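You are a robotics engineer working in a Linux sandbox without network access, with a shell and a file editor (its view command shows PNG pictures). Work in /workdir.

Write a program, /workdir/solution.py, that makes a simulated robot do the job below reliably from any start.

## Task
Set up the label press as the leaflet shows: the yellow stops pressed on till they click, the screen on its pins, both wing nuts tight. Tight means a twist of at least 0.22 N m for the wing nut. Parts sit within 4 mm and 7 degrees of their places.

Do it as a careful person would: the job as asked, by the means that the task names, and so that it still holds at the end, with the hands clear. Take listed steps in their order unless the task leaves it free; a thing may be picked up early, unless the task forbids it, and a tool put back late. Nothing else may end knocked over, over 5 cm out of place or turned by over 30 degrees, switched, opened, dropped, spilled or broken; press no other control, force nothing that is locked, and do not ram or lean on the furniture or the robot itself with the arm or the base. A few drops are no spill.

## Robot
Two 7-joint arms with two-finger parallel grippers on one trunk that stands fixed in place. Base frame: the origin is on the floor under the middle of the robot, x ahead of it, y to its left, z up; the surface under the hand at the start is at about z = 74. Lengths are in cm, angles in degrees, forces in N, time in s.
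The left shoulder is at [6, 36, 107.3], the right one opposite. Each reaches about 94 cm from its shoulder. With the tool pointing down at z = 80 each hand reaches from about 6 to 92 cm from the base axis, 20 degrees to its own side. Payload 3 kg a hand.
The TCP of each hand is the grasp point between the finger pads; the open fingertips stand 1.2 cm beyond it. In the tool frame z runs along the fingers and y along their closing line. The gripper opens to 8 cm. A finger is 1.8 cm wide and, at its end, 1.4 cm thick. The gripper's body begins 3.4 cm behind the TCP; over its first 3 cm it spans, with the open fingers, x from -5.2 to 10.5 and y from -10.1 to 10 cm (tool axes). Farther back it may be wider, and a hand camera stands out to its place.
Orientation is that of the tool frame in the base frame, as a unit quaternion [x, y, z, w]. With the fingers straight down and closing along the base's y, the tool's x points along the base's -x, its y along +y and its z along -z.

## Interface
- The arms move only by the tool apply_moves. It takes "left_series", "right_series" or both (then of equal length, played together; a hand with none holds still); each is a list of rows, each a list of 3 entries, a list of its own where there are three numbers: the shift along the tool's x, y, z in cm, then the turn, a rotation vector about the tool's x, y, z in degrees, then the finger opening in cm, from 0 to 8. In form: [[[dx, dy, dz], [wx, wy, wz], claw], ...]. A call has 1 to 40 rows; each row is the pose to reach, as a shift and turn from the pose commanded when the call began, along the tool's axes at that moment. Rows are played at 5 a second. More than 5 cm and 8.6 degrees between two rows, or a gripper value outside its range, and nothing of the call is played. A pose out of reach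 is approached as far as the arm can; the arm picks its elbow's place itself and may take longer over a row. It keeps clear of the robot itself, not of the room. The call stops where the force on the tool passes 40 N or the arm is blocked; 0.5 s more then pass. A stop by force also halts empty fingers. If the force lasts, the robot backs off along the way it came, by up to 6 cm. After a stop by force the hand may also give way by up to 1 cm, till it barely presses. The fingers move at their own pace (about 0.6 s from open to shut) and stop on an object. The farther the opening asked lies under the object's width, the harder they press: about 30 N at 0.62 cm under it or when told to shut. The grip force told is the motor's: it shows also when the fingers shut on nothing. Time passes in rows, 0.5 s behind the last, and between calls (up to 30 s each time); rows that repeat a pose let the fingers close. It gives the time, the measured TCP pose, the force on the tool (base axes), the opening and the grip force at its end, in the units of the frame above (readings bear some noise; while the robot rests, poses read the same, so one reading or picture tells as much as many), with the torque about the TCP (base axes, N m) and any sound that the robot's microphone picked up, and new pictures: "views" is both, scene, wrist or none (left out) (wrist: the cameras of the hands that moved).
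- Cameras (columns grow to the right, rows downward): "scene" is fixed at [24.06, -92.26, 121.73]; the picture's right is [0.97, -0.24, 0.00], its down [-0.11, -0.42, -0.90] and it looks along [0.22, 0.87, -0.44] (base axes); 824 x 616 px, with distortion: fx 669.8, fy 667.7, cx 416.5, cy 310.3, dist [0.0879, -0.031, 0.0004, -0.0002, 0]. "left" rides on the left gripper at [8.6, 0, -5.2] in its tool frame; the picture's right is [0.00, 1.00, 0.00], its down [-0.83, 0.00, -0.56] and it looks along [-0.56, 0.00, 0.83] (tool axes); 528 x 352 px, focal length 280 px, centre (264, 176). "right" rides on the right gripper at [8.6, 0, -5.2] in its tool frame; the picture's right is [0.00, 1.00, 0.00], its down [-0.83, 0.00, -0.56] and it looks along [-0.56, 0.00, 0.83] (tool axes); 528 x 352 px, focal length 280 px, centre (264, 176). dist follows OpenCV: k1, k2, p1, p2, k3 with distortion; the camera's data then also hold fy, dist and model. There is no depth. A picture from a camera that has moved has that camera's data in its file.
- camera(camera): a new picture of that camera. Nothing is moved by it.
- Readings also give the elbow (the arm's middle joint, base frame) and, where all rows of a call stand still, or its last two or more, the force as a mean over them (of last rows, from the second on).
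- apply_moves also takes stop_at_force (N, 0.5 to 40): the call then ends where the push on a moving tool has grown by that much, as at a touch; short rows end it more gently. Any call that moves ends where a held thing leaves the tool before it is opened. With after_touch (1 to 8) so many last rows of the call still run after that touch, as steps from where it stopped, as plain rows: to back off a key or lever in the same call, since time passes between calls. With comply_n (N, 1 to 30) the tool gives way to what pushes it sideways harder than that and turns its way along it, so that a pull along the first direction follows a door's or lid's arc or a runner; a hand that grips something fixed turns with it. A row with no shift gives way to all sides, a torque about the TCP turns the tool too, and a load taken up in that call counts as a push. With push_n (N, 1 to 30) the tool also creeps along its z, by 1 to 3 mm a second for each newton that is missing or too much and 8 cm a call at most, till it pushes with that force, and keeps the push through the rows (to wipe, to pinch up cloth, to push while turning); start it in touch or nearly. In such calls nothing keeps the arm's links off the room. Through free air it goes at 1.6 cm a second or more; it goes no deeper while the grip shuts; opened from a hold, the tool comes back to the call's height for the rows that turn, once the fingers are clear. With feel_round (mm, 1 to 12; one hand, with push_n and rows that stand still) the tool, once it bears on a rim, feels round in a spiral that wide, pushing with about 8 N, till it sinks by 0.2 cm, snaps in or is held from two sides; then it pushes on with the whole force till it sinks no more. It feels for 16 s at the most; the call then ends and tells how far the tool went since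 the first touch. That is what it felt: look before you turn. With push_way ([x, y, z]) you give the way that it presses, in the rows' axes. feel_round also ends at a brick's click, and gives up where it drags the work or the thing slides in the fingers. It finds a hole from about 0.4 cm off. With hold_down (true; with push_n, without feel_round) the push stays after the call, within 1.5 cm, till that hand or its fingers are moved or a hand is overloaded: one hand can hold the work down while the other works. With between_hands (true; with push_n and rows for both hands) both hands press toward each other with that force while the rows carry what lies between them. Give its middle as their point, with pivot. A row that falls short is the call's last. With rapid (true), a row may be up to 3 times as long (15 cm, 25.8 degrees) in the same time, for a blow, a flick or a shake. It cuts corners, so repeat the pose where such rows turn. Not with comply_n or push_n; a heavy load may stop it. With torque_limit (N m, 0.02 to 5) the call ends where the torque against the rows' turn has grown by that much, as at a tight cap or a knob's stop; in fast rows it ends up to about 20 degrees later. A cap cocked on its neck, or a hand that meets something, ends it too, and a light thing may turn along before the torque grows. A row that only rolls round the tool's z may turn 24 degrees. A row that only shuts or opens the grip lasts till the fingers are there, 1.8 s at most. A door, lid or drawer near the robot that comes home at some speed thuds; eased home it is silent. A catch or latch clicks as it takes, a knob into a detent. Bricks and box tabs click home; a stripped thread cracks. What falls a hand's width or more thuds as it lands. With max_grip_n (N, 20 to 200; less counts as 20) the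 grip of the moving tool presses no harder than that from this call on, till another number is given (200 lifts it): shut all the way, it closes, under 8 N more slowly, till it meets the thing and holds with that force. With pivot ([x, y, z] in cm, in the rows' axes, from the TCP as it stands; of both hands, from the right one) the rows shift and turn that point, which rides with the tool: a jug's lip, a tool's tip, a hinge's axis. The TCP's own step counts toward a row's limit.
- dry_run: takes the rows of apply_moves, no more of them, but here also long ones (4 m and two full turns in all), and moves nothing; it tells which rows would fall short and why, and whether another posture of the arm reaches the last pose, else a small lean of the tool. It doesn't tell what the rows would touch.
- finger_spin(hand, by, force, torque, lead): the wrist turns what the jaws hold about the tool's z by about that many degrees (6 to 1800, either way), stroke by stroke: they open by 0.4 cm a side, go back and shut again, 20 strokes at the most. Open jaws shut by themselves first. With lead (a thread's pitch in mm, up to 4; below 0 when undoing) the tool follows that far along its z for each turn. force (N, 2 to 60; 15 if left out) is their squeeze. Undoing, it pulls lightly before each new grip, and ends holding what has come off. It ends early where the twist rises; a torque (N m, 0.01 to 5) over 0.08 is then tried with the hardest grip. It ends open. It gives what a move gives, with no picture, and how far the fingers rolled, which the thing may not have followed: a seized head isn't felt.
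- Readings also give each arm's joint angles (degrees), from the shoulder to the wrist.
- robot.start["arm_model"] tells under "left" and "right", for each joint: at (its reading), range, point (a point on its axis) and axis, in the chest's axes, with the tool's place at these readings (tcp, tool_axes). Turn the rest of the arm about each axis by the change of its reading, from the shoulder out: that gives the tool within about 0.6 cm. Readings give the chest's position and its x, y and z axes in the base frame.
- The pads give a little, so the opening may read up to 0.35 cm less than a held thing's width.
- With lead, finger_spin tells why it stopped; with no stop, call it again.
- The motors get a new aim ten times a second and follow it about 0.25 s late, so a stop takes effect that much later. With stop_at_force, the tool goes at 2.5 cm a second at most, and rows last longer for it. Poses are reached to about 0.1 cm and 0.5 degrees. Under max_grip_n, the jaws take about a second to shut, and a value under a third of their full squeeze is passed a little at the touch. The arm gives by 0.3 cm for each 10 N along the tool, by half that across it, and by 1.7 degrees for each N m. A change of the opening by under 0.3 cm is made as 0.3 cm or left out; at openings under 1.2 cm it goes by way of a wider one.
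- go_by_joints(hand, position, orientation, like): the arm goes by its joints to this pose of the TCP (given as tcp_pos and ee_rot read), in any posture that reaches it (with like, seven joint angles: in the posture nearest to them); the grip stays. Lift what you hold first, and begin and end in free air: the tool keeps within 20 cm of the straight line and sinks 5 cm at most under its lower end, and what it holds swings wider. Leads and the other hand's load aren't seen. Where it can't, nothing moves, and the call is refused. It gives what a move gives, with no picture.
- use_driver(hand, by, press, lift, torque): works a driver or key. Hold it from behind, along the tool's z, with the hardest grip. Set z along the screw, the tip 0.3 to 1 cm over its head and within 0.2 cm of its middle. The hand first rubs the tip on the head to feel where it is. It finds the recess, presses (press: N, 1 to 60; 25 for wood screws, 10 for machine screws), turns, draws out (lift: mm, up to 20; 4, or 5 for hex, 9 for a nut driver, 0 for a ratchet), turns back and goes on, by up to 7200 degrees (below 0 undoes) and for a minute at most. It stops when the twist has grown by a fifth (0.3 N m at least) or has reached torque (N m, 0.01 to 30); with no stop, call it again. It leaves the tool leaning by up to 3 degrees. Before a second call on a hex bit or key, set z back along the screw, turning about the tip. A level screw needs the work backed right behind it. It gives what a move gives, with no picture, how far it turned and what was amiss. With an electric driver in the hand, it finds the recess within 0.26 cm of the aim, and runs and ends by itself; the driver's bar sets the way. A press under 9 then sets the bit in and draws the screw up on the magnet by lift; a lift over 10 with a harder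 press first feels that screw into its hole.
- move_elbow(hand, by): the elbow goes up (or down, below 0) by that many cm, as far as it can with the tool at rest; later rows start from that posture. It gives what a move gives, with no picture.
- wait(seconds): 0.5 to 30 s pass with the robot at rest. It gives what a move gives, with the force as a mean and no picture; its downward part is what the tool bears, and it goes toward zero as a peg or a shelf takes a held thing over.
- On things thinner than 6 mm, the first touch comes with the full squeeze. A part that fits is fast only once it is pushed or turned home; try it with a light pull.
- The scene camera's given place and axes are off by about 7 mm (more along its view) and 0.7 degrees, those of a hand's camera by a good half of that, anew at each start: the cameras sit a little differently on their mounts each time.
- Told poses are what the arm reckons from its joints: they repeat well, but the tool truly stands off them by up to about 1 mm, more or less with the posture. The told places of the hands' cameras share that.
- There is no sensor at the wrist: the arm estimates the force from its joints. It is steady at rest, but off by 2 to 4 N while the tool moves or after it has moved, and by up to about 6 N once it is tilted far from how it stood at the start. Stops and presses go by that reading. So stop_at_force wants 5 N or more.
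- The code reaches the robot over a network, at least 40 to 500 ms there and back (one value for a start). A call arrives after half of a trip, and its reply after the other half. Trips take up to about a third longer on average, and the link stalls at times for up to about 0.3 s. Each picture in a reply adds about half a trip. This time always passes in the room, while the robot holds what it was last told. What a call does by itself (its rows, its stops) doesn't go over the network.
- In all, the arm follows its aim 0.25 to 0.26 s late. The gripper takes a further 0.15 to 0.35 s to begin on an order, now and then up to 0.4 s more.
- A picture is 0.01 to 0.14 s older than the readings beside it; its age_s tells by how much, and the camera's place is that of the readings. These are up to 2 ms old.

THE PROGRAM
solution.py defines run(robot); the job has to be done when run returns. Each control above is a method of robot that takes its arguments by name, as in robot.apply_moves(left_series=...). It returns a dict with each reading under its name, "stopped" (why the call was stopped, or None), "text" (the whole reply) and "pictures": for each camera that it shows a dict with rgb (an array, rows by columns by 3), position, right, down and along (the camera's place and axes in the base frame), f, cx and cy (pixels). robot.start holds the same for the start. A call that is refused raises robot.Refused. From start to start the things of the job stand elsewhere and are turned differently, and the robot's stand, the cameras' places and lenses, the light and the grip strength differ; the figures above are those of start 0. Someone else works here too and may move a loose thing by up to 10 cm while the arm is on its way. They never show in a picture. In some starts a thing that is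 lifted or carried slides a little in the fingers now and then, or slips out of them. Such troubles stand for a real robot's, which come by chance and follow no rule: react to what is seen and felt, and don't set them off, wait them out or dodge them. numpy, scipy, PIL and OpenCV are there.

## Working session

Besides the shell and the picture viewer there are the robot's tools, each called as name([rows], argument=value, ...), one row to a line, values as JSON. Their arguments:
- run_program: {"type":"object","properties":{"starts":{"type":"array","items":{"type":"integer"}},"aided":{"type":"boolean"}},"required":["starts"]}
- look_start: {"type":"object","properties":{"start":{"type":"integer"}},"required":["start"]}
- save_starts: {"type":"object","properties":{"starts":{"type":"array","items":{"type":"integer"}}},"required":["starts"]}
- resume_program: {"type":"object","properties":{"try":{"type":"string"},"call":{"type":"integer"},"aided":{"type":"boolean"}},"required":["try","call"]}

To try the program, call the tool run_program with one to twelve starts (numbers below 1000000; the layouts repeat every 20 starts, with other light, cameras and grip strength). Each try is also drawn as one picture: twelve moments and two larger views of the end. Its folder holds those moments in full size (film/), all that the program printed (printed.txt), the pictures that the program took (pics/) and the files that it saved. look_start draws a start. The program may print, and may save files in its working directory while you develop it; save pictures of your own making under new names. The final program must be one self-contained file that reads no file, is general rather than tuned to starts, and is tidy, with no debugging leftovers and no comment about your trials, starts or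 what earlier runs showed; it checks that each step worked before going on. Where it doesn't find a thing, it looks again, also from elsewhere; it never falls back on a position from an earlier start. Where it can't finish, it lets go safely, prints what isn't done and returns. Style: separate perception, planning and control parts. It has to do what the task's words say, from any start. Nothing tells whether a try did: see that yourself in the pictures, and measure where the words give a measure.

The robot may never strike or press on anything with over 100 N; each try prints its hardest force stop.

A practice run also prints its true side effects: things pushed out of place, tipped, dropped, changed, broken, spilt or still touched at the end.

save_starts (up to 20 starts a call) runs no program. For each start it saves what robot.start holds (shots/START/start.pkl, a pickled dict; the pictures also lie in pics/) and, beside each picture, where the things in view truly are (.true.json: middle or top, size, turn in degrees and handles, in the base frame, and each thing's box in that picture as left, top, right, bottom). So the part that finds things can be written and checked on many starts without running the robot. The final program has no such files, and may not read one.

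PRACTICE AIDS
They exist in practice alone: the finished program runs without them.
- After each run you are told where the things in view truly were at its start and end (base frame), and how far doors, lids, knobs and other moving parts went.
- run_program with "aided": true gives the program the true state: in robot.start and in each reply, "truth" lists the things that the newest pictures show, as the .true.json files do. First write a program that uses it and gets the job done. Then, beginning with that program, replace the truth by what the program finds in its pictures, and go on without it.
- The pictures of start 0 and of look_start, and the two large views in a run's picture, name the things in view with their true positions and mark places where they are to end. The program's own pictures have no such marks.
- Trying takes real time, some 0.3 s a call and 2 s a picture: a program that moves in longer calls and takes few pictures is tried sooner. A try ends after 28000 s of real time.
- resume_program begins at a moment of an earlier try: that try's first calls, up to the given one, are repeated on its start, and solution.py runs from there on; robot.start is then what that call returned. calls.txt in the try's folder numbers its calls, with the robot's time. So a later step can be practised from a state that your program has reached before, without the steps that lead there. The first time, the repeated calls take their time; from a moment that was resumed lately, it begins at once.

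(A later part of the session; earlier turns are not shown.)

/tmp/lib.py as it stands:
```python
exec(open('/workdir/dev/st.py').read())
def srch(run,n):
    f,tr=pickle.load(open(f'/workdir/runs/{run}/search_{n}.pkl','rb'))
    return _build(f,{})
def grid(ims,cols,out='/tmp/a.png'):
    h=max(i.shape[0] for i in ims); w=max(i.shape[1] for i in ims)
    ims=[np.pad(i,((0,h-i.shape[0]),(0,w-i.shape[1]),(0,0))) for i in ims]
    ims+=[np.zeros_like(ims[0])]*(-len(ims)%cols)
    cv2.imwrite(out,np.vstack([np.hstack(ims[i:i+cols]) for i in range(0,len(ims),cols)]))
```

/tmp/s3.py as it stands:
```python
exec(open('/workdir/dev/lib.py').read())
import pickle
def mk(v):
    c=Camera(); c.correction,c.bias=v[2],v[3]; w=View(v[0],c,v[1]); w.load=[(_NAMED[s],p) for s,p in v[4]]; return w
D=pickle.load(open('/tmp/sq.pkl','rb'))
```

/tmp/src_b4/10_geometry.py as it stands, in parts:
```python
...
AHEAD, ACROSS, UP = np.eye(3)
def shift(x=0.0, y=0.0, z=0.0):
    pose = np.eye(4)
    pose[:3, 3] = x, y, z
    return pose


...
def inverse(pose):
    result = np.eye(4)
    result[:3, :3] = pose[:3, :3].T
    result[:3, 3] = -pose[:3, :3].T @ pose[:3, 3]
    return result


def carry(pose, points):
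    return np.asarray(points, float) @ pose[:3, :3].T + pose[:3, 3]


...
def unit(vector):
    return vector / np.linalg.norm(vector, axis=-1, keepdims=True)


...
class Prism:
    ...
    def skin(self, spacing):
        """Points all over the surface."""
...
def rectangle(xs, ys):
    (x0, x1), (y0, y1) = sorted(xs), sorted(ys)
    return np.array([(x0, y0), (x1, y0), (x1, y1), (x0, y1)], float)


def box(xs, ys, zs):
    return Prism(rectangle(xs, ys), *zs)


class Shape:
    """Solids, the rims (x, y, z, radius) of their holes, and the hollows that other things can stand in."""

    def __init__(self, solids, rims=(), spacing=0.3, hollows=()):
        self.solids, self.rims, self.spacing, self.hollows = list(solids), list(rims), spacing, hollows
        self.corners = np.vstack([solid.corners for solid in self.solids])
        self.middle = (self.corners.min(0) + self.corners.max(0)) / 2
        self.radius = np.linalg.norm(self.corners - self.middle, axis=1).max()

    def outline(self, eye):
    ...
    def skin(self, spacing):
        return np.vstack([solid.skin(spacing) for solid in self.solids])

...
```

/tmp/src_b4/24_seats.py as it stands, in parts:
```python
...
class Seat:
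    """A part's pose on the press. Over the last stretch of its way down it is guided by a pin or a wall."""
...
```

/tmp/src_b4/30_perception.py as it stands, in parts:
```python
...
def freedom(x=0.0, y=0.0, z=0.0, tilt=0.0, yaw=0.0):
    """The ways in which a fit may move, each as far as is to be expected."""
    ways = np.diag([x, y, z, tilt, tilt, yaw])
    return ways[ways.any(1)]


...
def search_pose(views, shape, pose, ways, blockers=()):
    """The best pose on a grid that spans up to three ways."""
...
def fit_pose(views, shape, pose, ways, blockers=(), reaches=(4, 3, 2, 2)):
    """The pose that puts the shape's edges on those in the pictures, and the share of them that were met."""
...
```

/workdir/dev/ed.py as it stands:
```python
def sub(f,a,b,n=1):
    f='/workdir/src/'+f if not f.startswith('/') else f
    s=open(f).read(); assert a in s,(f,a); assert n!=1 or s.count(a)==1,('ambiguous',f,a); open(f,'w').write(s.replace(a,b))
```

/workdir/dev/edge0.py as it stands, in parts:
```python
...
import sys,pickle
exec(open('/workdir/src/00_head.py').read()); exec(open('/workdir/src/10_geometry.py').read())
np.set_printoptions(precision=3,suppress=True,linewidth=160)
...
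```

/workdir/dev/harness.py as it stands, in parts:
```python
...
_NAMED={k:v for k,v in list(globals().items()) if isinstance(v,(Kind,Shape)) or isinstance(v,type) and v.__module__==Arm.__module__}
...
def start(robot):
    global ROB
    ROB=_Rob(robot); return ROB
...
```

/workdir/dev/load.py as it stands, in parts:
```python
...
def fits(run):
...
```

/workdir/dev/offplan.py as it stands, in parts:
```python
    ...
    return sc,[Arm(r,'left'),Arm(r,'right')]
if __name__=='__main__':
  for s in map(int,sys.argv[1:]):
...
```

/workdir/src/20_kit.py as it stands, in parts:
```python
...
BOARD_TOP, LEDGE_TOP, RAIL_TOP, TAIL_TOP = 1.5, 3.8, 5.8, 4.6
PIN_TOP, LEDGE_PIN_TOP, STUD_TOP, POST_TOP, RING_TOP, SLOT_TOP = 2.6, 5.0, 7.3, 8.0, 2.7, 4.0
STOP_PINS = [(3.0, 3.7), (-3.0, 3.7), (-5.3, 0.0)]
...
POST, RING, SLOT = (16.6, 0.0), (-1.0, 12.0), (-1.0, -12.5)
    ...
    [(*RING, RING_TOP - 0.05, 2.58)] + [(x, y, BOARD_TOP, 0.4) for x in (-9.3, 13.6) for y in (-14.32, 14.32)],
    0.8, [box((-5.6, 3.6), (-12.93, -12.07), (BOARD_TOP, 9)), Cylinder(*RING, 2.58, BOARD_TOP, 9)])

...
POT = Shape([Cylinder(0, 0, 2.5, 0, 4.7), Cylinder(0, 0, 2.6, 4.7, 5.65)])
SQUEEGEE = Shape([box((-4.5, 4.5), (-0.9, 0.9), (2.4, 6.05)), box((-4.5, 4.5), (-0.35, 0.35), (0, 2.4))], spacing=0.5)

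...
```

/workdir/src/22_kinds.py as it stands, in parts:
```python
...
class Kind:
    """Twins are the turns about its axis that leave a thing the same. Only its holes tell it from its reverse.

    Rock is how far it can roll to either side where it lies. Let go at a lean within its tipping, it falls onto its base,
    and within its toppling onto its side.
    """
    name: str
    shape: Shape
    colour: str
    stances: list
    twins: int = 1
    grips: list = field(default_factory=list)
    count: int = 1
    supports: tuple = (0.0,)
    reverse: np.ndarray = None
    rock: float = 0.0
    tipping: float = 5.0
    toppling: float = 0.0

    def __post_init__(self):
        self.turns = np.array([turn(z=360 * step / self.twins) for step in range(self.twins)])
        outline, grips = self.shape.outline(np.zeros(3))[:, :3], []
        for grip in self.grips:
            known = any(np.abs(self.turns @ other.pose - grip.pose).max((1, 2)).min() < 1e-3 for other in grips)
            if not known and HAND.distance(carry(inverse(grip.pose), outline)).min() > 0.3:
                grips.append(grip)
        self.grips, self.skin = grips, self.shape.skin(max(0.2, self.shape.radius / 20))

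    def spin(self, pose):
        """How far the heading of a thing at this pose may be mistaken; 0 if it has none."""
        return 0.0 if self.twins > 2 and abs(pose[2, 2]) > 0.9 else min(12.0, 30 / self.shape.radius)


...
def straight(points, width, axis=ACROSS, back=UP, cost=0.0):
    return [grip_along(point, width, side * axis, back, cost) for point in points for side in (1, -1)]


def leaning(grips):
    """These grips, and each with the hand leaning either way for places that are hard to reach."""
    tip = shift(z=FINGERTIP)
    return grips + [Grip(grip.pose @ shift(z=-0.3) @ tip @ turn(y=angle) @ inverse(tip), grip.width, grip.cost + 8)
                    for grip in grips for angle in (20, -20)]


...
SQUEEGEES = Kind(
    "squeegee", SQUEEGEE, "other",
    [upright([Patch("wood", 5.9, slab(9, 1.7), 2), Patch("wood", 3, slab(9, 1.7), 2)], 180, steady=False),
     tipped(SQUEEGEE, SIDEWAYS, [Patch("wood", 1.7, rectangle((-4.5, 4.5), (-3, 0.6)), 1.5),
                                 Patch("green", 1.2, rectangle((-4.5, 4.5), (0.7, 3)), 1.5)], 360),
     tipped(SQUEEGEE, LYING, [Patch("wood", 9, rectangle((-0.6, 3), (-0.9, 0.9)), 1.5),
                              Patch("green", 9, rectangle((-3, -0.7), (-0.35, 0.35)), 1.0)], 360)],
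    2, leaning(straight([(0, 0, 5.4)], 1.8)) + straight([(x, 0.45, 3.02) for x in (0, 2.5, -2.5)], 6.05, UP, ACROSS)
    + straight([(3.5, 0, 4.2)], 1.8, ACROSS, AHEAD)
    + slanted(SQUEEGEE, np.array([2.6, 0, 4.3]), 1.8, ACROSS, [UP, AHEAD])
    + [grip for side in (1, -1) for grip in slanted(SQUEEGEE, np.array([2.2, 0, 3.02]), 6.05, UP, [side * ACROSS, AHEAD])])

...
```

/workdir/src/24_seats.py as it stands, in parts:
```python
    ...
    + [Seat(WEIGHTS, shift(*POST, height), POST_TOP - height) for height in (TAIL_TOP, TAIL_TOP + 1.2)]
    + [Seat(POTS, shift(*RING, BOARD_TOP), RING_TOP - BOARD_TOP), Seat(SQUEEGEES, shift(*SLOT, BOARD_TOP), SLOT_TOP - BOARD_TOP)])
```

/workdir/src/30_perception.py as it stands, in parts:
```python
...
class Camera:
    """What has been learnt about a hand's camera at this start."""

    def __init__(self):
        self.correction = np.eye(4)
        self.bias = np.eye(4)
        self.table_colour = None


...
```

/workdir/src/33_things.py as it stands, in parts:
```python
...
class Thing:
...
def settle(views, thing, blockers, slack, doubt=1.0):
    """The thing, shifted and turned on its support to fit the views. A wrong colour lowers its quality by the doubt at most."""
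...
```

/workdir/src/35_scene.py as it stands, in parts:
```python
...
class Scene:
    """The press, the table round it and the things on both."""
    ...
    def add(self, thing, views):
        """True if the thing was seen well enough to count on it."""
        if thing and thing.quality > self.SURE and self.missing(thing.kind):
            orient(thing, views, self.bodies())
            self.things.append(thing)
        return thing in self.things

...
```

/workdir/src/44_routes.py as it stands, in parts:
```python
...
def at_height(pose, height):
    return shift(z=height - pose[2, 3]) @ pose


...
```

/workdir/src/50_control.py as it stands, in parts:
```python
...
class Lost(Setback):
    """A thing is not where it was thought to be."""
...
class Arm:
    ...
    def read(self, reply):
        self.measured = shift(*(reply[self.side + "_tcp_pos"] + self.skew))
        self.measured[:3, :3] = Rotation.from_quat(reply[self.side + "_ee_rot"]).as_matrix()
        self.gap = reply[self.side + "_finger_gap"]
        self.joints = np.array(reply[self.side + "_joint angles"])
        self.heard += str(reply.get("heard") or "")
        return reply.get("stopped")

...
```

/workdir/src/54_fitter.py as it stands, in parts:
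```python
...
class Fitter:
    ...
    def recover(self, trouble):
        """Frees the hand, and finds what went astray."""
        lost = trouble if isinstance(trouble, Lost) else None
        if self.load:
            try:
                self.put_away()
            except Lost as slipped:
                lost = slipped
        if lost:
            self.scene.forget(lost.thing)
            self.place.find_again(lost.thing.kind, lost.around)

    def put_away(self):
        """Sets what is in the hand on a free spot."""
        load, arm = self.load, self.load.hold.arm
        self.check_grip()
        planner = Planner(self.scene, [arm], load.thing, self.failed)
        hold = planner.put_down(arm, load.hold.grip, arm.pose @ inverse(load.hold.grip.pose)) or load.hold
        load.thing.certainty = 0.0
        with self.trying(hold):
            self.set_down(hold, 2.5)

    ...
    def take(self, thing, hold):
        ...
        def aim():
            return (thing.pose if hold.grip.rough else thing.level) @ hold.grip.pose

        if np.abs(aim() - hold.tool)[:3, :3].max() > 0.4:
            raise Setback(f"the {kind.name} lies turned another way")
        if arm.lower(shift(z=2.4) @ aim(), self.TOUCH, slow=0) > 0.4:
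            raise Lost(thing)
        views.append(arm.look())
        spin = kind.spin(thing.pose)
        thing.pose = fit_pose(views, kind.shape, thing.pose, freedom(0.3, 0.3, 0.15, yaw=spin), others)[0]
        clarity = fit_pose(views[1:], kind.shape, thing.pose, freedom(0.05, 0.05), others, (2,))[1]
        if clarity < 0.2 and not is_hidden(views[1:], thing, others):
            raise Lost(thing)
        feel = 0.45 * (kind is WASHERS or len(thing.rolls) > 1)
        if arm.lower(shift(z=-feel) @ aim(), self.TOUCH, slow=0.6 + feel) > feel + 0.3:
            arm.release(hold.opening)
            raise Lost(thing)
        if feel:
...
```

View /tmp/a.png

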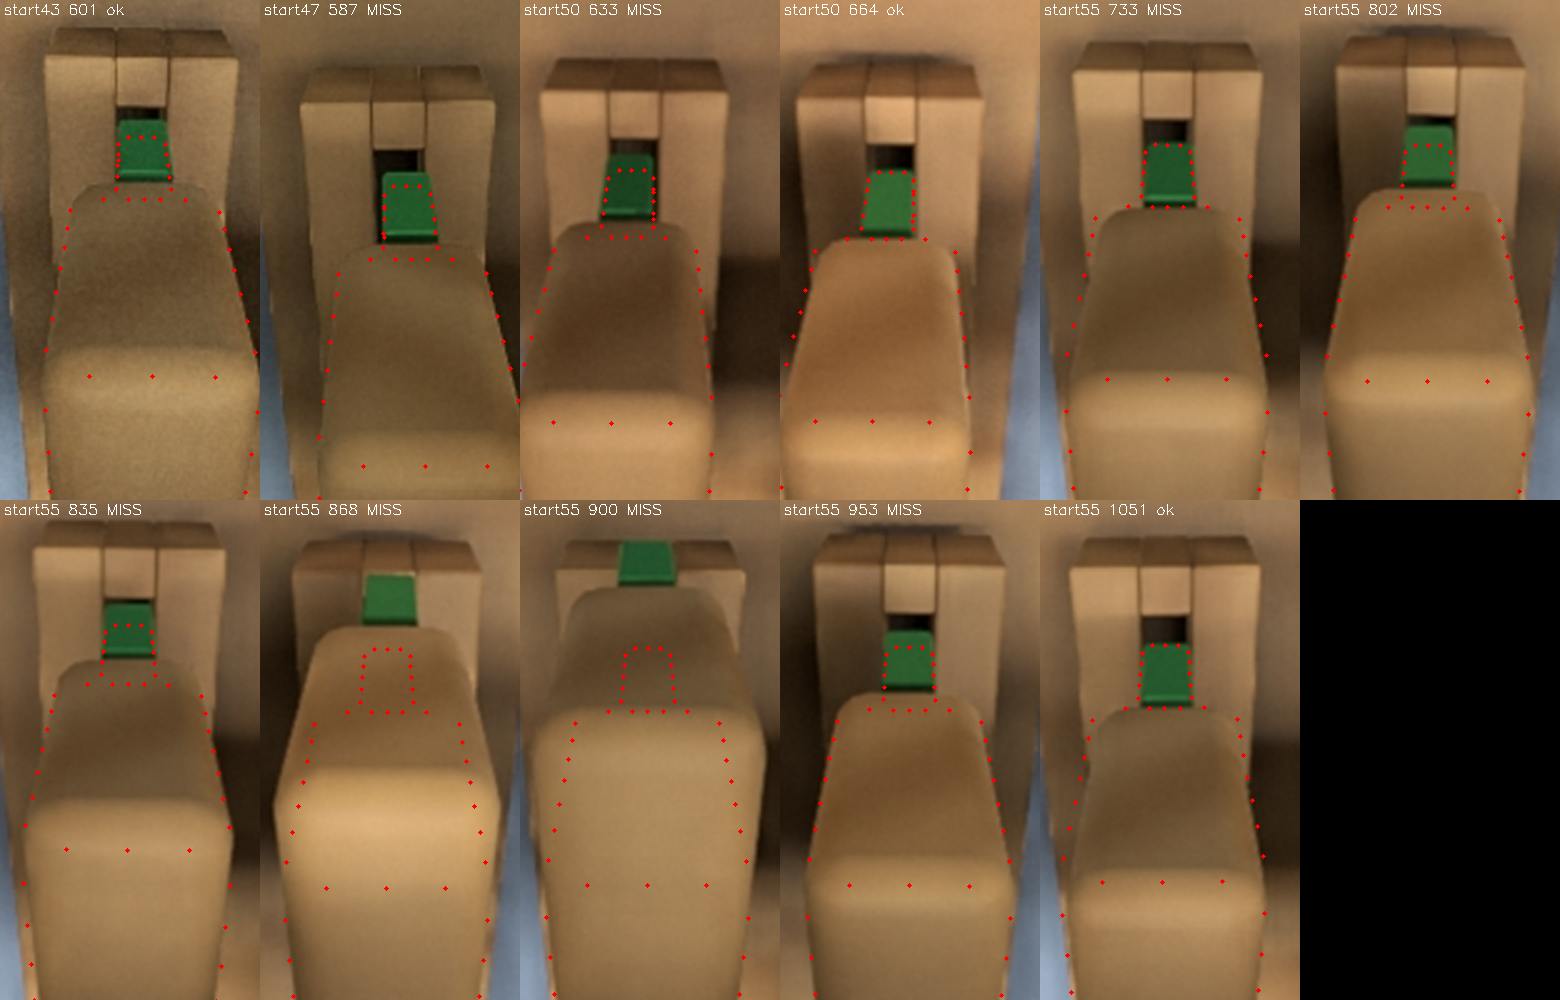

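```bash
cd /workdir && cat > /tmp/s6.py <<'E'
exec(open('/tmp/s3.py').read())
C=[]
for run,n,ok,x,take,grip in D:
    vs=[mk(v) for v in take[2]]+[mk(grip[2][0])]; h=mk(x[2][-1]); h.load=[]
    C.append((run,n,ok,vs,h,take[3],[(_NAMED[s],p) for s,p in take[5]]))
def sq(hx,hy,lo,hi,sp): return Shape([box((-hx,hx),(-hy,hy),(lo,hi)),box((-4.5,4.5),(-.35,.35),(0,lo))],spacing=sp)
def chain(S,vs,p,bl,off):
    k=replace(SQUEEGEES,shape=S,grips=[])
    t=settle(vs[:1],Thing(k,p@shift(off)),[],0.5+.15*S.radius,.35)
    p2,q2=fit_pose(vs[:2],S,t.pose,freedom(.3,.3,.15,yaw=5),[])
    p3,q3=fit_pose(vs[2:],S,p2,freedom(.2,.2,yaw=2.5),[],(6,4,3,2))
    return t,p2,q2,p3,q3
BL=Shape([box((-4.5,4.5),(-.35,.35),(0,2.2))],spacing=.12)
if __name__=='__main__':
  for par in [(4.5,.9,2.4,6.05,.5),(4.5,.9,2.4,5.75,.25),(4.5,.9,2.55,5.65,.25),(4.45,.88,2.5,5.7,.25),(4.42,.85,2.5,5.8,.25),(4.42,.87,2.5,5.75,.2),(4.4,.82,2.5,5.9,.25),(4.45,.88,2.5,5.6,.25)]:
    S=sq(*par); R=[]
    for run,n,ok,vs,h,p,bl in C:
        for off in (-.5,.5):
            t,p2,q2,p3,q3=chain(S,vs,p,bl,off)
            qb=fit_pose(vs[2:],BL,p3,freedom(.01,.01),[(Shape([S.solids[0]]),p3)],(2,))[1]
            R.append((t.quality,q2,q3,p2[2,3]-74,qb))
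    R=np.array(R); print(par,R.mean(0),'min',R.min(0),'bad blade',(R[:,4]<.5).sum(),len(R))
E
time python3 /tmp/s6.py
```

```text
Traceback (most recent call last):
  File "/tmp/s6.py", line 19, in <module>
    t,p2,q2,p3,q3=chain(S,vs,p,bl,off)
                  ~~~~~^^^^^^^^^^^^^^^
  File "/tmp/s6.py", line 9, in chain
    t=settle(vs[:1],Thing(k,p@shift(off)),[],0.5+.15*S.radius,.35)
  File "/workdir/src/33_things.py", line 80, in settle
    options.append(replace(thing, pose=pose, quality=max(quality - doubt, quality * colour_match(views, kind, pose, blockers))))
                                                                                    ~~~~~~~~~~~~^^^^^^^^^^^^^^^^^^^^^^^^^^^^^
  File "/workdir/src/33_things.py", line 70, in colour_match
    shown, total = shown + view.masks[kind.colour][inside].sum(dtype=float), total + inside.sum()
                           ^^^^^^^^^^
    val = self.func(instance)
  File "/workdir/src/30_perception.py", line 43, in masks
    return {colour: mask.astype(np.float16) for colour, mask in colour_masks(self).items()}
                                                                ~~~~~~~~~~~~^^^^^^
  File "/workdir/src/32_detection.py", line 19, in colour_masks
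    red, blue, light = np.moveaxis(view.tints - view.camera.table_colour.astype(np.float32), 2, 0)
                                                ^^^^^^^^^^^^^^^^^^^^^^^^^^^^^^^
AttributeError: 'NoneType' object has no attribute 'astype'

real	0m0.624s
user	0m0.823s
sys	0m0.087s
```

```bash
cd /workdir && sed -i '1a colour_match=lambda *a:1.0' /tmp/s6.py && time python3 /tmp/s6.py
```

```text
(4.5, 0.9, 2.4, 6.05, 0.5) [ 0.5   0.71  0.65 -0.13  0.78] min [ 0.3   0.39  0.27 -0.39  0.  ] bad blade 13 54
(4.5, 0.9, 2.4, 5.75, 0.25) [0.69 0.67 0.56 0.08 0.77] min [ 0.43  0.44  0.28 -0.17  0.  ] bad blade 12 54
(4.5, 0.9, 2.55, 5.65, 0.25) [0.64 0.64 0.52 0.15 0.57] min [ 0.45  0.45  0.29 -0.16  0.  ] bad blade 26 54
(4.45, 0.88, 2.5, 5.7, 0.25) [0.69 0.68 0.65 0.26 0.54] min [0.43 0.44 0.27 0.02 0.  ] bad blade 11 54
(4.42, 0.85, 2.5, 5.8, 0.25) [0.59 0.69 0.66 0.33 0.63] min [0.25 0.39 0.21 0.07 0.  ] bad blade 7 54
(4.42, 0.87, 2.5, 5.75, 0.2) [0.68 0.69 0.66 0.28 0.52] min [0.34 0.4  0.26 0.   0.  ] bad blade 11 54
(4.4, 0.82, 2.5, 5.9, 0.25) [0.55 0.59 0.58 0.3  0.57] min [0.24 0.32 0.16 0.04 0.  ] bad blade 17 54
(4.45, 0.88, 2.5, 5.6, 0.25) [0.68 0.65 0.62 0.33 0.52] min [0.34 0.4  0.26 0.04 0.  ] bad blade 11 54
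real	0m23.780s
user	0m45.920s
sys	0m0.600s
```

```bash
cd /workdir && cat > /tmp/s7.py <<'E'
__name__='x'; exec(open('/tmp/s6.py').read().replace('freedom(.3,.3,.15,yaw=5)','freedom(.3,.3,ZF,yaw=5)'))
ZF=0
for par in [(4.5,.9,2.4,6.05,.5),(4.5,.9,2.4,5.75,.25),(4.5,.87,2.45,5.8,.25),(4.47,.86,2.5,5.8,.25),(4.45,.88,2.5,5.7,.25),(4.45,.85,2.45,5.85,.25),(4.45,.85,2.45,5.85,.15),(4.5,.85,2.4,5.8,.15)]:
    S=sq(*par); R=[]; bad=[]
    for run,n,ok,vs,h,p,bl in C:
        for off in (-.5,.5):
            p=at_height(p,74) if abs(p[2,2])>.9 else p
            t,p2,q2,p3,q3=chain(S,vs,p,bl,off)
            HB=[(Shape([S.solids[0]]),p3)]
            b=search_pose(vs[2:],BL,p3,np.r_[p3[:3,0]*.5,0,0,0][None],HB); b,qb=fit_pose(vs[2:],BL,b,freedom(.1,.1),HB)
            e=(inverse(vs[2].tool)@b-inverse(vs[2].tool)@p3)[:2,3]
            R.append((t.quality,q2,q3,qb,*e))
            if abs(e[0])>.12 or qb<.5: bad.append((n,round(float(e[0]),2),round(qb,1)))
    R=np.array(R); print(par,R[:,:4].mean(0),'ex med',np.median(R[:,4]).round(3),'ey sd',R[:,5].std().round(3),bad)
E
time python3 /tmp/s7.py
```

```text
(4.5, 0.9, 2.4, 6.05, 0.5) [0.5  0.48 0.42 0.77] ex med -0.073 ey sd 0.037 [(601, 0.28, 0.8), (601, 0.28, 0.8), (577, 0.36, 0.8), (619, 0.34, 0.8), (610, 0.3, 0.6), (610, -0.2, 0.5), (699, 0.29, 0.8), (594, 0.36, 0.8), (835, 0.35, 0.8), (868, 0.29, 0.1), (900, -0.25, 0.0), (900, -0.4, 0.0), (595, -0.05, 0.0), (595, -0.21, 0.0)]
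(4.5, 0.9, 2.4, 5.75, 0.25) [0.69 0.66 0.55 0.79] ex med -0.08 ey sd 0.015 [(562, 0.28, 0.8), (601, 0.28, 0.8), (654, 0.32, 0.8), (670, 0.31, 0.8), (610, 0.3, 0.6), (610, -0.2, 0.5), (699, 0.38, 0.8), (594, 0.36, 0.8), (868, 0.32, 0.8), (900, 0.31, 0.1), (900, -0.1, 0.0), (953, 0.3, 0.8), (595, -0.05, 0.0), (595, -0.05, 0.0)]
(4.5, 0.87, 2.45, 5.8, 0.25) [0.75 0.7  0.52 0.79] ex med -0.049 ey sd 0.013 [(599, 0.16, 0.8), (599, 0.16, 0.8), (670, 0.14, 0.8), (587, -0.12, 0.9), (587, -0.12, 0.9), (610, -0.41, 0.5), (610, -0.33, 0.6), (868, 0.23, 0.8), (900, 0.47, 0.1), (900, 0.05, 0.0), (595, -0.05, 0.0), (595, -0.05, 0.0)]
(4.47, 0.86, 2.5, 5.8, 0.25) [0.67 0.64 0.56 0.81] ex med 0.071 ey sd 0.01 [(562, -0.13, 0.8), (562, -0.13, 0.8), (610, 0.16, 0.6), (610, -0.33, 0.6), (699, 0.14, 0.8), (802, 0.14, 0.8), (802, 0.14, 0.8), (835, 0.16, 0.8), (868, 0.17, 0.8), (900, 0.52, 0.1), (900, 0.1, 0.0), (1051, 0.12, 0.8), (1051, 0.13, 0.8)]
(4.45, 0.88, 2.5, 5.7, 0.25) [0.69 0.67 0.56 0.79] ex med 0.146 ey sd 0.014 [(650, 0.14, 0.8), (650, 0.14, 0.8), (599, 0.15, 0.8), (599, 0.15, 0.8), (562, 0.2, 0.8), (601, 0.15, 0.8), (601, 0.15, 0.8), (654, 0.16, 0.8), (654, 0.17, 0.8), (670, 0.14, 0.8), (670, 0.15, 0.8), (577, 0.21, 0.8), (587, 0.13, 0.8), (587, 0.13, 0.8), (619, 0.13, 0.8), (619, 0.13, 0.8), (588, 0.13, 0.8), (588, 0.13, 0.8), (610, -0.0, 0.4), (610, -0.33, 0.6), (699, 0.18, 0.8), (699, 0.14, 0.8), (594, 0.21, 0.8), (594, 0.21, 0.8), (633, 0.18, 0.8), (633, 0.18, 0.8), (664, 0.14, 0.8), (664, 0.15, 0.8), (733, 0.18, 0.9), (733, 0.18, 0.9), (802, 0.21, 0.8), (802, 0.21, 0.8), (835, 0.22, 0.8), (868, 0.21, 0.8), (900, 0.45, 0.1), (900, 0.05, 0.0), (953, 0.16, 0.8), (953, 0.15, 0.8), (1051, 0.19, 0.8), (1051, 0.19, 0.8), (662, 0.15, 0.8), (662, 0.15, 0.8)]
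(4.45, 0.85, 2.45, 5.85, 0.25) [0.65 0.64 0.58 0.83] ex med -0.001 ey sd 0.012 [(610, -0.33, 0.6), (900, 0.45, 0.1), (900, -0.25, 0.0)]
(4.45, 0.85, 2.45, 5.85, 0.15) [0.63 0.62 0.6  0.83] ex med 0.028 ey sd 0.013 [(610, -0.33, 0.6), (900, 0.0, 0.1), (900, -0.3, 0.0)]
(4.5, 0.85, 2.4, 5.8, 0.15) [0.64 0.6  0.53 0.79] ex med -0.049 ey sd 0.018 [(610, -0.31, 0.5), (610, -0.33, 0.6), (868, 0.17, 0.8), (900, 0.37, 0.1), (900, -0.3, 0.0), (595, -0.05, 0.0), (595, -0.05, 0.0)]
real	0m29.543s
user	0m55.341s
sys	0m0.905s
```

```bash
cd /workdir && python3 - <<'E'
exec(open('/workdir/dev/ed.py').read())
sub('20_kit.py','SQUEEGEE = Shape([box((-4.5, 4.5), (-0.9, 0.9), (2.4, 6.05)), box((-4.5, 4.5), (-0.35, 0.35), (0, 2.4))], spacing=0.5)',
 'SQUEEGEE = Shape([box((-4.45, 4.45), (-0.85, 0.85), (2.45, 5.85)), box((-4.5, 4.5), (-0.35, 0.35), (0, 2.45))], spacing=0.25)')
sub('20_kit.py','PIN_TOP, LEDGE_PIN_TOP, STUD_TOP, POST_TOP, RING_TOP, SLOT_TOP = 2.6, 5.0, 7.3, 8.0, 2.7, 4.0','PIN_TOP, LEDGE_PIN_TOP, STUD_TOP, POST_TOP = 2.6, 5.0, 7.3, 8.0\nRING_TOP, SLOT_FLOOR, SLOT_TOP = 2.7, 1.9, 4.0')
sub('20_kit.py','0.8, [box((-5.6, 3.6), (-12.93, -12.07), (BOARD_TOP, 9))','0.8, [box((-5.6, 3.6), (-12.93, -12.07), (SLOT_FLOOR, 9))')
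sub('24_seats.py','Seat(SQUEEGEES, shift(*SLOT, BOARD_TOP), SLOT_TOP - BOARD_TOP)','Seat(SQUEEGEES, shift(*SLOT, SLOT_FLOOR), SLOT_TOP - SLOT_FLOOR)')
sub('22_kinds.py','leaning(straight([(0, 0, 5.4)], 1.8)) + straight([(x, 0.45','leaning(straight([(0, 0, 5.1)], 1.8)) + straight([(x, 0.45')
sub('54_fitter.py','''        spin = kind.spin(thing.pose)
        thing.pose = fit_pose(views, kind.shape, thing.pose, freedom(0.3, 0.3, 0.15, yaw=spin), others)[0]''','''        spin, rise = kind.spin(thing.pose), 0.15 * (thing.askew or not kind.rounded)
        thing.pose = fit_pose(views, kind.shape, thing.pose, freedom(0.3, 0.3, rise, yaw=spin), others)[0]''')
sub('22_kinds.py','''    and within its toppling onto its side.
''','''    and within its toppling onto its side. Rounded edges do not tell how high a thing stands.
''')
sub('22_kinds.py','''    toppling: float = 0.0
''','''    toppling: float = 0.0
    rounded: bool = False
''')
sub('22_kinds.py','6.05, UP, [side * ACROSS, AHEAD])])','6.05, UP, [side * ACROSS, AHEAD])],\n    rounded=True)')
sub('54_fitter.py','''        """Frees the hand, and finds what went astray."""
        lost = trouble if isinstance(trouble, Lost) else None
        if self.load:
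            try:
''','''        """Frees the hand, and finds what it held or what went astray."""
        lost = trouble if isinstance(trouble, Lost) else None
        if self.load:
            thing = self.load.thing
            try:
''')
sub('54_fitter.py','''                self.put_away()
            except Lost as slipped:''','''                self.put_away()
                lost = Lost(thing)
            except Lost as slipped:''')
sub('54_fitter.py','''        load.thing.certainty = 0.0
''','')
sub('30_perception.py',"What has been learnt about a hand's camera at this start.","How a hand's camera sits on its mount, and how it shows the table.")
E
. dev/show.sh; show 044_start55 615 712 150 | sed -E 's/ +/ /g'
cat > /tmp/s8.py <<'E'
exec(open('/workdir/dev/lib.py').read())
print(len(SQUEEGEES.grips))
R=[]
for d in sorted(glob.glob('/workdir/runs/04[0134]_*')):
    F=[f for f in fits(os.path.basename(d)) if f['name']=='SQUEEGEE'][-1]
    p=shift(z=.4)@F['start']; r=fit_pose(F['views'],SQUEEGEE,p,freedom(.2,.2),F['blockers'],(5,3,2,2))
    R.append((round(F['q'],2),round(r[1],2),round(float(np.linalg.norm((r[0]-p)[:3,3])),2)))
print(R)
E
python3 /tmp/s8.py; python3 dev/regress.py 0 2 3 5 9 13 15 | cut -c1-150
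```

```text
[615] confirm True [(0.66, array([0.01, 0.2 ]))]
[615] == checkpoint step 15
[615] next_transfer squeegee ROUGH right [ 69.3 -43.1 75.6] yaw 15 pitch 0 c8 -> [ 75.8 -31.2 75.6] yaw -45 pitch 0 c9 
[616] cramped UNWIND right [ 42. -58. 103.] yaw -0 pitch -0 [ 16. -27. -46. 144. -23. 57. -14.] [-31. -19. -0. 145. -0. 54. -31.]
[620] recheck squeegee q 0.42 cert 0.0 [ 66.83 -44.54 74.9 ] None
[623] lower 8.0 short 0.02 miss [0.01 0. ] F [0. 0.3 0.7]
[624] set_opening 0.0 gap 0.0 grip 22.8
[627] take SETBACK the squeegee is not where it was
[627] advance SETBACK the squeegee is not where it was
[637] look_near squeegee [ 66.84 -44.55 74.89] True [array([ 63.98, -46.73, 75.93])]
[637] next_transfer squeegee right [ 63.6 -49.1 76.6] yaw 78 pitch 6 c2 -> [ 70.6 -30.8 75.4] yaw 18 pitch 0 c0 
[639] recheck squeegee q 0.48 cert 0.0 [ 63.64 -46.51 75.93] None
[643] lower 8.0 short 1.28 miss [ 0.26 -0.01] F [ 1.7 -1. 4.5]
[646] take SETBACK the squeegee is not where it was
[646] advance SETBACK the squeegee is not where it was
[654] look_near squeegee [ 63.63 -46.53 75.99] True [array([ 64.1 , -46.78, 76.14])]
[654] next_transfer squeegee ROUGH right [ 63.1 -47.4 77.8] yaw -60 pitch -0 c5 -> [ 73. -31.2 78. ] yaw -0 pitch -0 c5 
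[656] recheck squeegee q 0.35 cert 0.0 [ 64.09 -46.79 76.14] None
[659] lower 8.0 short 0.05 miss [-0. -0.05] F [ 1.5 -1.1 0.9]
[660] set_opening 0.0 gap 0.0 grip 22.5
[663] take SETBACK the squeegee is not where it was
[663] advance SETBACK the squeegee is not where it was
[669] look_near squeegee [ 64.12 -46.87 76. ] True [array([ 64.62, -47.07, 75.71])]
[669] next_transfer squeegee right [ 63.3 -45. 76.4] yaw -54 pitch 5 c3 -> [ 70.5 -30.3 75.4] yaw 6 pitch 0 c0 
[671] recheck squeegee q 0.47 cert 0.0 [ 64.43 -47.37 75.71] None
[674] lower 8.0 short 0.27 miss [0.05 0.06] F [ 0.8 -1.1 2. ]
[675] set_opening 0.0 gap 6.04 grip 29.3
[676] take in hand off nominal [-0.16 -0.03 0.28]
[678] lower 8.0 short 0.02 miss [-0.08 0. ] F [0.6 0.3 0.6]
[681] next_transfer squeegee right [ 70.6 -30.3 75.4] yaw 6 pitch -0 c0 -> [ 71.7 -32.2 75.4] yaw 60 pitch 0 c0 
[683] recheck squeegee q 0.31 cert 0.0 [ 73.12 -29.99 74.9 ] None
[686] lower 8.0 short 0.08 miss [0.01 0. ] F [0.7 0.5 0.6]
[687] set_opening 0.0 gap 6.04 grip 29.2
[688] take in hand off nominal [-0.01 -0.04 0.07]
[690] lower 8.0 short 0.05 miss [0.02 0.01] F [ 0.2 -0.6 3.4]
[693] next_transfer squeegee right [ 71.9 -31.9 75.6] yaw -120 pitch 52 c5 -> [ 50.6 -48.6 80.7] yaw 60 pitch -38 c3 
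[696] recheck squeegee q 0.55 cert 0.0 [ 73. -30.12 74.9 ] None
[699] lower 8.0 short 0.04 miss [-0.02 -0.03] F [ 1.5 0.3 -0.3]
[700] set_opening 0.0 gap 6.04 grip 29.1
[701] take in hand off nominal [0. 0.05 0.05]
[704] lower 8.0 short 0.17 miss [ 0.06 -0.13] F [-0.3 -0.2 1.2]
[707] next_transfer squeegee right [ 52.1 -48.7 81.1] yaw -30 pitch 52 c3 -> [ 48.6 -10.5 79.8] yaw 180 pitch -38 c80 FINAL
[709] recheck squeegee q 0.51 cert 0.0 [ 50.7 -48.19 78.5 ] None
[712] lower 8.0 short 0.02 miss [-0.03 -0. ] F [ 1.4 0.4 -0.4]
23
0 9s []
2 8s []
3 8s []
5 9s []
9 9s []
13 8s []
15 14s ['squeegee d0.2 q0.56 askew']Traceback (most recent call last):
  File "/tmp/s8.py", line 5, in <module>
    F=[f for f in fits(os.path.basename(d)) if f['name']=='SQUEEGEE'][-1]
      ~~~~~~~~~~~~~~~~~~~~~~~~~~~~~~~~~~~~~~~~~~~~~~~~~~~~~~~~~~~~~~~^^^^
IndexError: list index out of range
```

```bash
cd /workdir && sed -i "s/if f\['name'\]=='SQUEEGEE'\]\[-1\]/if f['name']=='SQUEEGEE']\n    if not F: continue\n    F=F[-1]/" /tmp/s8.py && python3 /tmp/s8.py; cat dev/regress.py | head -40; python3 dev/regress.py | cut -c1-150 | grep -v "\[\]"
```

```text
23
[(0.57, 0.4, 0.12), (0.65, 0.49, 0.06), (0.67, 0.57, 0.11), (0.61, 0.36, 0.04), (0.65, 0.45, 0.09), (0.46, 0.3, 0.03), (0.67, 0.47, 0.1), (0.47, 0.37, 0.11), (0.83, 0.45, 0.12), (0.69, 0.55, 0.13), (0.66, 0.45, 0.08), (0.52, 0.54, 0.19), (0.65, 0.35, 0.1), (0.65, 0.48, 0.07), (0.63, 0.49, 0.19), (0.51, 0.44, 0.09), (0.62, 0.42, 0.1), (0.74, 0.49, 0.08), (0.75, 0.55, 0.05)]
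import os; os.environ['OMP_NUM_THREADS']=os.environ['OPENBLAS_NUM_THREADS']='1'
exec(open('/workdir/dev/load.py').read())
cv2.setNumThreads(1)
from multiprocessing import Pool
def one(s):
    views,cams,truth,P=ready(s); sc=Scene(P); t0=time.time(); sc.survey([v.renewed() for v in views if v.tag=='survey']); o=[]
    for kind in Scene.ORDER:
        if sc.missing(kind): o.append(f'MISSING {kind.name}')
    for t in sc.things:
        c=[q['centre'] for q in truth if t.kind.name.split()[-1] in q['name'] and 'centre' in q]
        if t.kind.grips and c:
            d=np.linalg.norm(np.array(c)-t.middle,axis=1).min()
            if d>.55 or t.quality<.45 or t.askew: o.append(f"{t.kind.name} d{d:.1f} q{t.quality:.2f}{' askew'*t.askew}")
        if t.kind is NUTS and abs(t.pose[2,2])>.5: o.append(f'nut up {t.pose[2,2]:.1f}')
    pickle.dump((P,[(t.kind.name,t.pose) for t in sc.things],[c.solids[0].polygon for c,_ in sc.clutter],sc.edge,sc.bare),open(f'/tmp/scene{s}.pkl','wb'))
    return s,f'{time.time()-t0:.0f}s',o
for r in Pool(2).map(one,list(map(int,sys.argv[1:])) or range(20),1): print(*r)
15 13s ['squeegee d0.2 q0.56 askew']
```

```bash
cd /workdir && cat > /tmp/s9.py <<'E'
import os; os.environ['OMP_NUM_THREADS']=os.environ['OPENBLAS_NUM_THREADS']='1'
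__name__='x'; exec(open('/tmp/s6.py').read().replace('freedom(.3,.3,.15,yaw=5)','freedom(.3,.3,0,yaw=5)'))
cv2.setNumThreads(1)
CF=[]
for d in sorted(glob.glob('/workdir/runs/04[0134]_*')):
    F=[f for f in fits(os.path.basename(d)) if f['name']=='SQUEEGEE']
    if F: CF.append(F[-1])
for par in list(itertools.product((4.45,4.48),(.87,.89),(2.42,2.47),(5.7,5.8),(.25,)))[int(sys.argv[1])::2]:
    S=sq(*par); R=[]; bad=[]
    for run,n,ok,vs,h,p,bl in C:
        if n in(610,900): continue
        for off in (-.5,.5):
            p=at_height(p,74) if abs(p[2,2])>.9 else p
            t,p2,q2,p3,q3=chain(S,vs,p,bl,off)
            HB=[(Shape([S.solids[0]]),p3)]
            b=search_pose(vs[2:],BL,p3,np.r_[p3[:3,0]*.5,0,0,0][None],HB); b,qb=fit_pose(vs[2:],BL,b,freedom(.1,.1),HB)
            e=(inverse(vs[2].tool)@b-inverse(vs[2].tool)@p3)[:2,3]
            R.append((t.quality,q2,q3,qb,*e))
    Q=np.array([fit_pose(F['views'],S,shift(z=.4)@F['start'],freedom(.2,.2),F['blockers'],(5,3,2,2))[1] for F in CF])
    R=np.array(R); print(par,R[:,:4].mean(0),'ex',np.percentile(R[:,4],[0,10,50,90,100]),'ey sd',R[:,5].std().round(3),'confirm',np.percentile(Q,[0,10,50]))
E
(python3 /tmp/s9.py 0 & python3 /tmp/s9.py 1; wait) | sort
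```

```text
(4.45, 0.87, 2.42, 5.7, 0.25) [0.68 0.63 0.52 0.86] ex [-0.08 -0.06 -0.02  0.13  0.18] ey sd 0.016 confirm [0.36 0.4  0.47]
(4.45, 0.87, 2.42, 5.8, 0.25) [0.73 0.7  0.61 0.86] ex [-0.07 -0.06  0.    0.15  0.18] ey sd 0.011 confirm [0.32 0.41 0.55]
(4.45, 0.87, 2.47, 5.7, 0.25) [0.68 0.64 0.55 0.85] ex [-0.08 -0.04  0.11  0.16  0.2 ] ey sd 0.012 confirm [0.36 0.39 0.46]
(4.45, 0.87, 2.47, 5.8, 0.25) [0.73 0.7  0.66 0.84] ex [-0.12 -0.04  0.11  0.16  0.18] ey sd 0.013 confirm [0.32 0.41 0.53]
(4.45, 0.89, 2.42, 5.7, 0.25) [0.69 0.68 0.56 0.86] ex [-0.1  -0.06 -0.03  0.24  0.26] ey sd 0.014 confirm [0.4  0.45 0.52]
(4.45, 0.89, 2.42, 5.8, 0.25) [0.68 0.66 0.58 0.86] ex [-0.06 -0.05 -0.01  0.22  0.26] ey sd 0.013 confirm [0.36 0.43 0.54]
(4.45, 0.89, 2.47, 5.7, 0.25) [0.68 0.67 0.6  0.85] ex [-0.09 -0.05  0.17  0.24  0.26] ey sd 0.014 confirm [0.4  0.44 0.52]
(4.45, 0.89, 2.47, 5.8, 0.25) [0.67 0.65 0.61 0.85] ex [-0.12 -0.05  0.08  0.23  0.26] ey sd 0.014 confirm [0.36 0.44 0.55]
(4.48, 0.87, 2.42, 5.7, 0.25) [0.69 0.65 0.5  0.86] ex [-0.11 -0.08 -0.03  0.15  0.22] ey sd 0.015 confirm [0.36 0.42 0.48]
(4.48, 0.87, 2.42, 5.8, 0.25) [0.76 0.71 0.56 0.86] ex [-0.1  -0.09 -0.04  0.14  0.21] ey sd 0.012 confirm [0.33 0.42 0.56]
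(4.48, 0.87, 2.47, 5.7, 0.25) [0.68 0.64 0.51 0.86] ex [-0.14 -0.08  0.    0.17  0.22] ey sd 0.016 confirm [0.35 0.37 0.46]
(4.48, 0.87, 2.47, 5.8, 0.25) [0.75 0.7  0.59 0.86] ex [-0.15 -0.09  0.    0.16  0.21] ey sd 0.012 confirm [0.32 0.42 0.53]
(4.48, 0.89, 2.42, 5.7, 0.25) [0.7  0.69 0.57 0.86] ex [-0.12 -0.1  -0.04  0.25  0.29] ey sd 0.015 confirm [0.38 0.47 0.54]
(4.48, 0.89, 2.42, 5.8, 0.25) [0.72 0.68 0.56 0.87] ex [-0.12 -0.11 -0.09 -0.03  0.27] ey sd 0.014 confirm [0.37 0.48 0.58]
(4.48, 0.89, 2.47, 5.7, 0.25) [0.68 0.67 0.55 0.86] ex [-0.14 -0.11 -0.04  0.25  0.29] ey sd 0.014 confirm [0.3  0.39 0.5 ]
(4.48, 0.89, 2.47, 5.8, 0.25) [0.7  0.66 0.54 0.87] ex [-0.15 -0.14 -0.07  0.02  0.3 ] ey sd 0.014 confirm [0.36 0.46 0.56]
```

```bash
cd /workdir && python3 - <<'E'
exec(open('/workdir/dev/ed.py').read())
sub('10_geometry.py','''class Shape:
''','''class RoundedBox(Prism):
    """Its edges only show where they stand out against what lies behind."""

    def __init__(self, spans, rounding):
        super().__init__(rectangle(*spans[:2]), *spans[2])
        self.core, self.screen = [box(*np.add(spans, (inset, -inset))) for inset in (rounding, 0.33 * rounding)]
        self.rounding = rounding

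    def hides(self, points, eye):
        return self.screen.hides(points, eye)

    def outline(self, eye, spacing):
        points, ways = np.hsplit(self.core.outline(eye, spacing), 2)
        outward = np.sign(points - self.corners.mean(0)) * (np.abs(ways) < 0.5)
        normals = unit(np.cross(ways, points - eye))
        normals *= np.sign((normals * outward).sum(1, keepdims=True))
        return np.c_[points + self.rounding * normals, ways][(normals * outward > -0.01).all(1)]


class Shape:
''')
E
cat > /tmp/s10.py <<'E'
src=open('/tmp/s9.py').read()
src=src.replace("list(itertools.product((4.45,4.48),(.87,.89),(2.42,2.47),(5.7,5.8),(.25,)))","PARS").replace("S=sq(*par)","S=Shape([RoundedBox([(-par[0],par[0]),(-par[1],par[1]),(par[2],par[3])],par[4]),box((-par[6],par[6]),(-.35,.35),(0,par[2]))],spacing=par[5])").replace("'freedom(.3,.3,0,yaw=5)'","'freedom(.3,.3,.15,yaw=5)'").replace("R.append((t.quality,q2,q3,qb,*e))","R.append((t.quality,q2,q3,qb,*e,p2[2,3]-74))").replace("'confirm',","'dz',np.percentile(R[:,6],[0,50,100]),'confirm',")
import itertools
PARS=list(itertools.product((4.5,),(.9,),(2.4,),(6.0,6.1),(.3,.4,.5,.6),(.25,),(4.5,)))
exec(src)
E
(python3 /tmp/s10.py 0 & python3 /tmp/s10.py 1; wait) | sort
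```

```text
(4.5, 0.9, 2.4, 6.0, 0.3, 0.25, 4.5) [0.88 0.85 0.81 0.85] ex [-0.05 -0.04  0.01  0.06  0.08] ey sd 0.014 dz [-0.15 -0.05  0.04] confirm [0.43 0.5  0.68]
(4.5, 0.9, 2.4, 6.0, 0.4, 0.25, 4.5) [0.89 0.9  0.83 0.85] ex [-0.08 -0.07 -0.04 -0.01  0.  ] ey sd 0.017 dz [-0.04  0.05  0.14] confirm [0.42 0.46 0.61]
(4.5, 0.9, 2.4, 6.0, 0.5, 0.25, 4.5) [0.84 0.87 0.8  0.87] ex [-0.11 -0.1  -0.09 -0.06 -0.02] ey sd 0.021 dz [0.04 0.13 0.17] confirm [0.36 0.41 0.57]
(4.5, 0.9, 2.4, 6.0, 0.6, 0.25, 4.5) [0.74 0.79 0.64 0.83] ex [-0.23 -0.14 -0.1  -0.05  0.46] ey sd 0.022 dz [0.   0.21 0.3 ] confirm [0.33 0.35 0.49]
(4.5, 0.9, 2.4, 6.1, 0.3, 0.25, 4.5) [0.81 0.89 0.86 0.9 ] ex [-0.08 -0.03  0.    0.02  0.06] ey sd 0.014 dz [-0.25 -0.15 -0.06] confirm [0.44 0.48 0.61]
(4.5, 0.9, 2.4, 6.1, 0.4, 0.25, 4.5) [0.89 0.9  0.87 0.86] ex [-0.1  -0.09 -0.08 -0.02 -0.01] ey sd 0.018 dz [-0.13 -0.05  0.  ] confirm [0.44 0.55 0.7 ]
(4.5, 0.9, 2.4, 6.1, 0.5, 0.25, 4.5) [0.87 0.87 0.79 0.85] ex [-0.19 -0.14 -0.1  -0.04 -0.  ] ey sd 0.02 dz [-0.02  0.03  0.08] confirm [0.41 0.46 0.62]
(4.5, 0.9, 2.4, 6.1, 0.6, 0.25, 4.5) [0.78 0.79 0.64 0.87] ex [-0.26 -0.2  -0.1  -0.03  0.51] ey sd 0.017 dz [0.01 0.12 0.19] confirm [0.33 0.39 0.53]
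```

```bash
cd /workdir && cat > /tmp/g.py <<'E'
exec(open('/workdir/dev/load.py').read())
print([(k.name,len(k.grips)) for k in Scene.ORDER if k.grips])
E
python3 /tmp/g.py; python3 - <<'E'
exec(open('/workdir/dev/ed.py').read())
sub('20_kit.py','SQUEEGEE = Shape([box((-4.45, 4.45), (-0.85, 0.85), (2.45, 5.85)), box((-4.5, 4.5), (-0.35, 0.35), (0, 2.45))], spacing=0.25)',
 'SQUEEGEE = Shape([RoundedBox([(-4.5, 4.5), (-0.9, 0.9), (2.4, 6.05)], 0.35), box((-4.5, 4.5), (-0.35, 0.35), (0, 2.4))], spacing=0.25)')
sub('54_fitter.py','''        spin, rise = kind.spin(thing.pose), 0.15 * (thing.askew or not kind.rounded)
        thing.pose = fit_pose(views, kind.shape, thing.pose, freedom(0.3, 0.3, rise, yaw=spin), others)[0]''','''        spin = kind.spin(thing.pose)
        thing.pose = fit_pose(views, kind.shape, thing.pose, freedom(0.3, 0.3, 0.15, yaw=spin), others)[0]''')
sub('22_kinds.py',' Rounded edges do not tell how high a thing stands.','')
sub('22_kinds.py','''    rounded: bool = False
''','')
sub('22_kinds.py',',\n    rounded=True)',')')
sub('22_kinds.py','''        outline, grips = self.shape.outline(np.zeros(3))[:, :3], []
''','''        self.skin, grips = self.shape.skin(max(0.2, self.shape.radius / 20)), []
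''')
sub('22_kinds.py','carry(inverse(grip.pose), outline)).min() > 0.3','carry(inverse(grip.pose), self.skin)).min() > 0.3')
sub('22_kinds.py','self.grips, self.skin = grips, self.shape.skin(max(0.2, self.shape.radius / 20))','self.grips = grips')
E
python3 /tmp/g.py; python3 /tmp/s8.py; sed -i 's/if d>.55 or/if t.kind is SQUEEGEES or d>.55 or/' dev/regress.py; python3 dev/regress.py | cut -c1-150 | tr '\n' ' '; sed -i 's/if t.kind is SQUEEGEES or d>.55 or/if d>.55 or/' dev/regress.py
```

```text
[('screen', 8), ('clamp bar', 5), ('washer', 5), ('platen', 9), ('ink pot', 13), ('squeegee', 23), ('counterweight', 3), ('rubber rest', 26), ('yellow stop', 36), ('wing nut', 22)]
[('screen', 8), ('clamp bar', 5), ('washer', 5), ('platen', 9), ('ink pot', 13), ('squeegee', 23), ('counterweight', 3), ('rubber rest', 26), ('yellow stop', 36), ('wing nut', 22)]
23
[(0.57, 0.6, 0.08), (0.65, 0.74, 0.03), (0.67, 0.77, 0.1), (0.61, 0.63, 0.1), (0.65, 0.43, 0.09), (0.46, 0.49, 0.11), (0.67, 0.79, 0.11), (0.47, 0.56, 0.03), (0.83, 0.84, 0.09), (0.69, 0.73, 0.04), (0.66, 0.77, 0.06), (0.52, 0.63, 0.09), (0.65, 0.68, 0.06), (0.65, 0.77, 0.05), (0.63, 0.65, 0.12), (0.51, 0.54, 0.02), (0.62, 0.63, 0.07), (0.74, 0.86, 0.06), (0.75, 0.74, 0.02)]
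0 7s ['squeegee d0.2 q0.86'] 1 7s ['squeegee d0.1 q0.86'] 2 7s ['squeegee d0.1 q0.82'] 3 7s ['squeegee d0.1 q0.79'] 4 8s ['squeegee d0.1 q0.75'] 5 7s ['squeegee d0.1 q0.74'] 6 7s ['squeegee d0.1 q0.89'] 7 7s ['squeegee d0.1 q0.87'] 8 7s ['squeegee d0.1 q0.85'] 9 8s ['squeegee d0.2 q0.91'] 10 8s ['squeegee d0.0 q0.72'] 11 8s ['squeegee d0.1 q0.72'] 12 8s ['squeegee d0.0 q0.78'] 13 8s ['squeegee d0.1 q0.69'] 14 7s ['squeegee d0.1 q0.76'] 15 11s ['squeegee d0.1 q0.77 askew'] 16 8s ['squeegee d0.1 q0.80'] 17 8s ['squeegee d0.0 q0.97'] 18 8s ['squeegee d0.1 q0.70'] 19 8s ['squeegee d0.1 q0.75'] 
```

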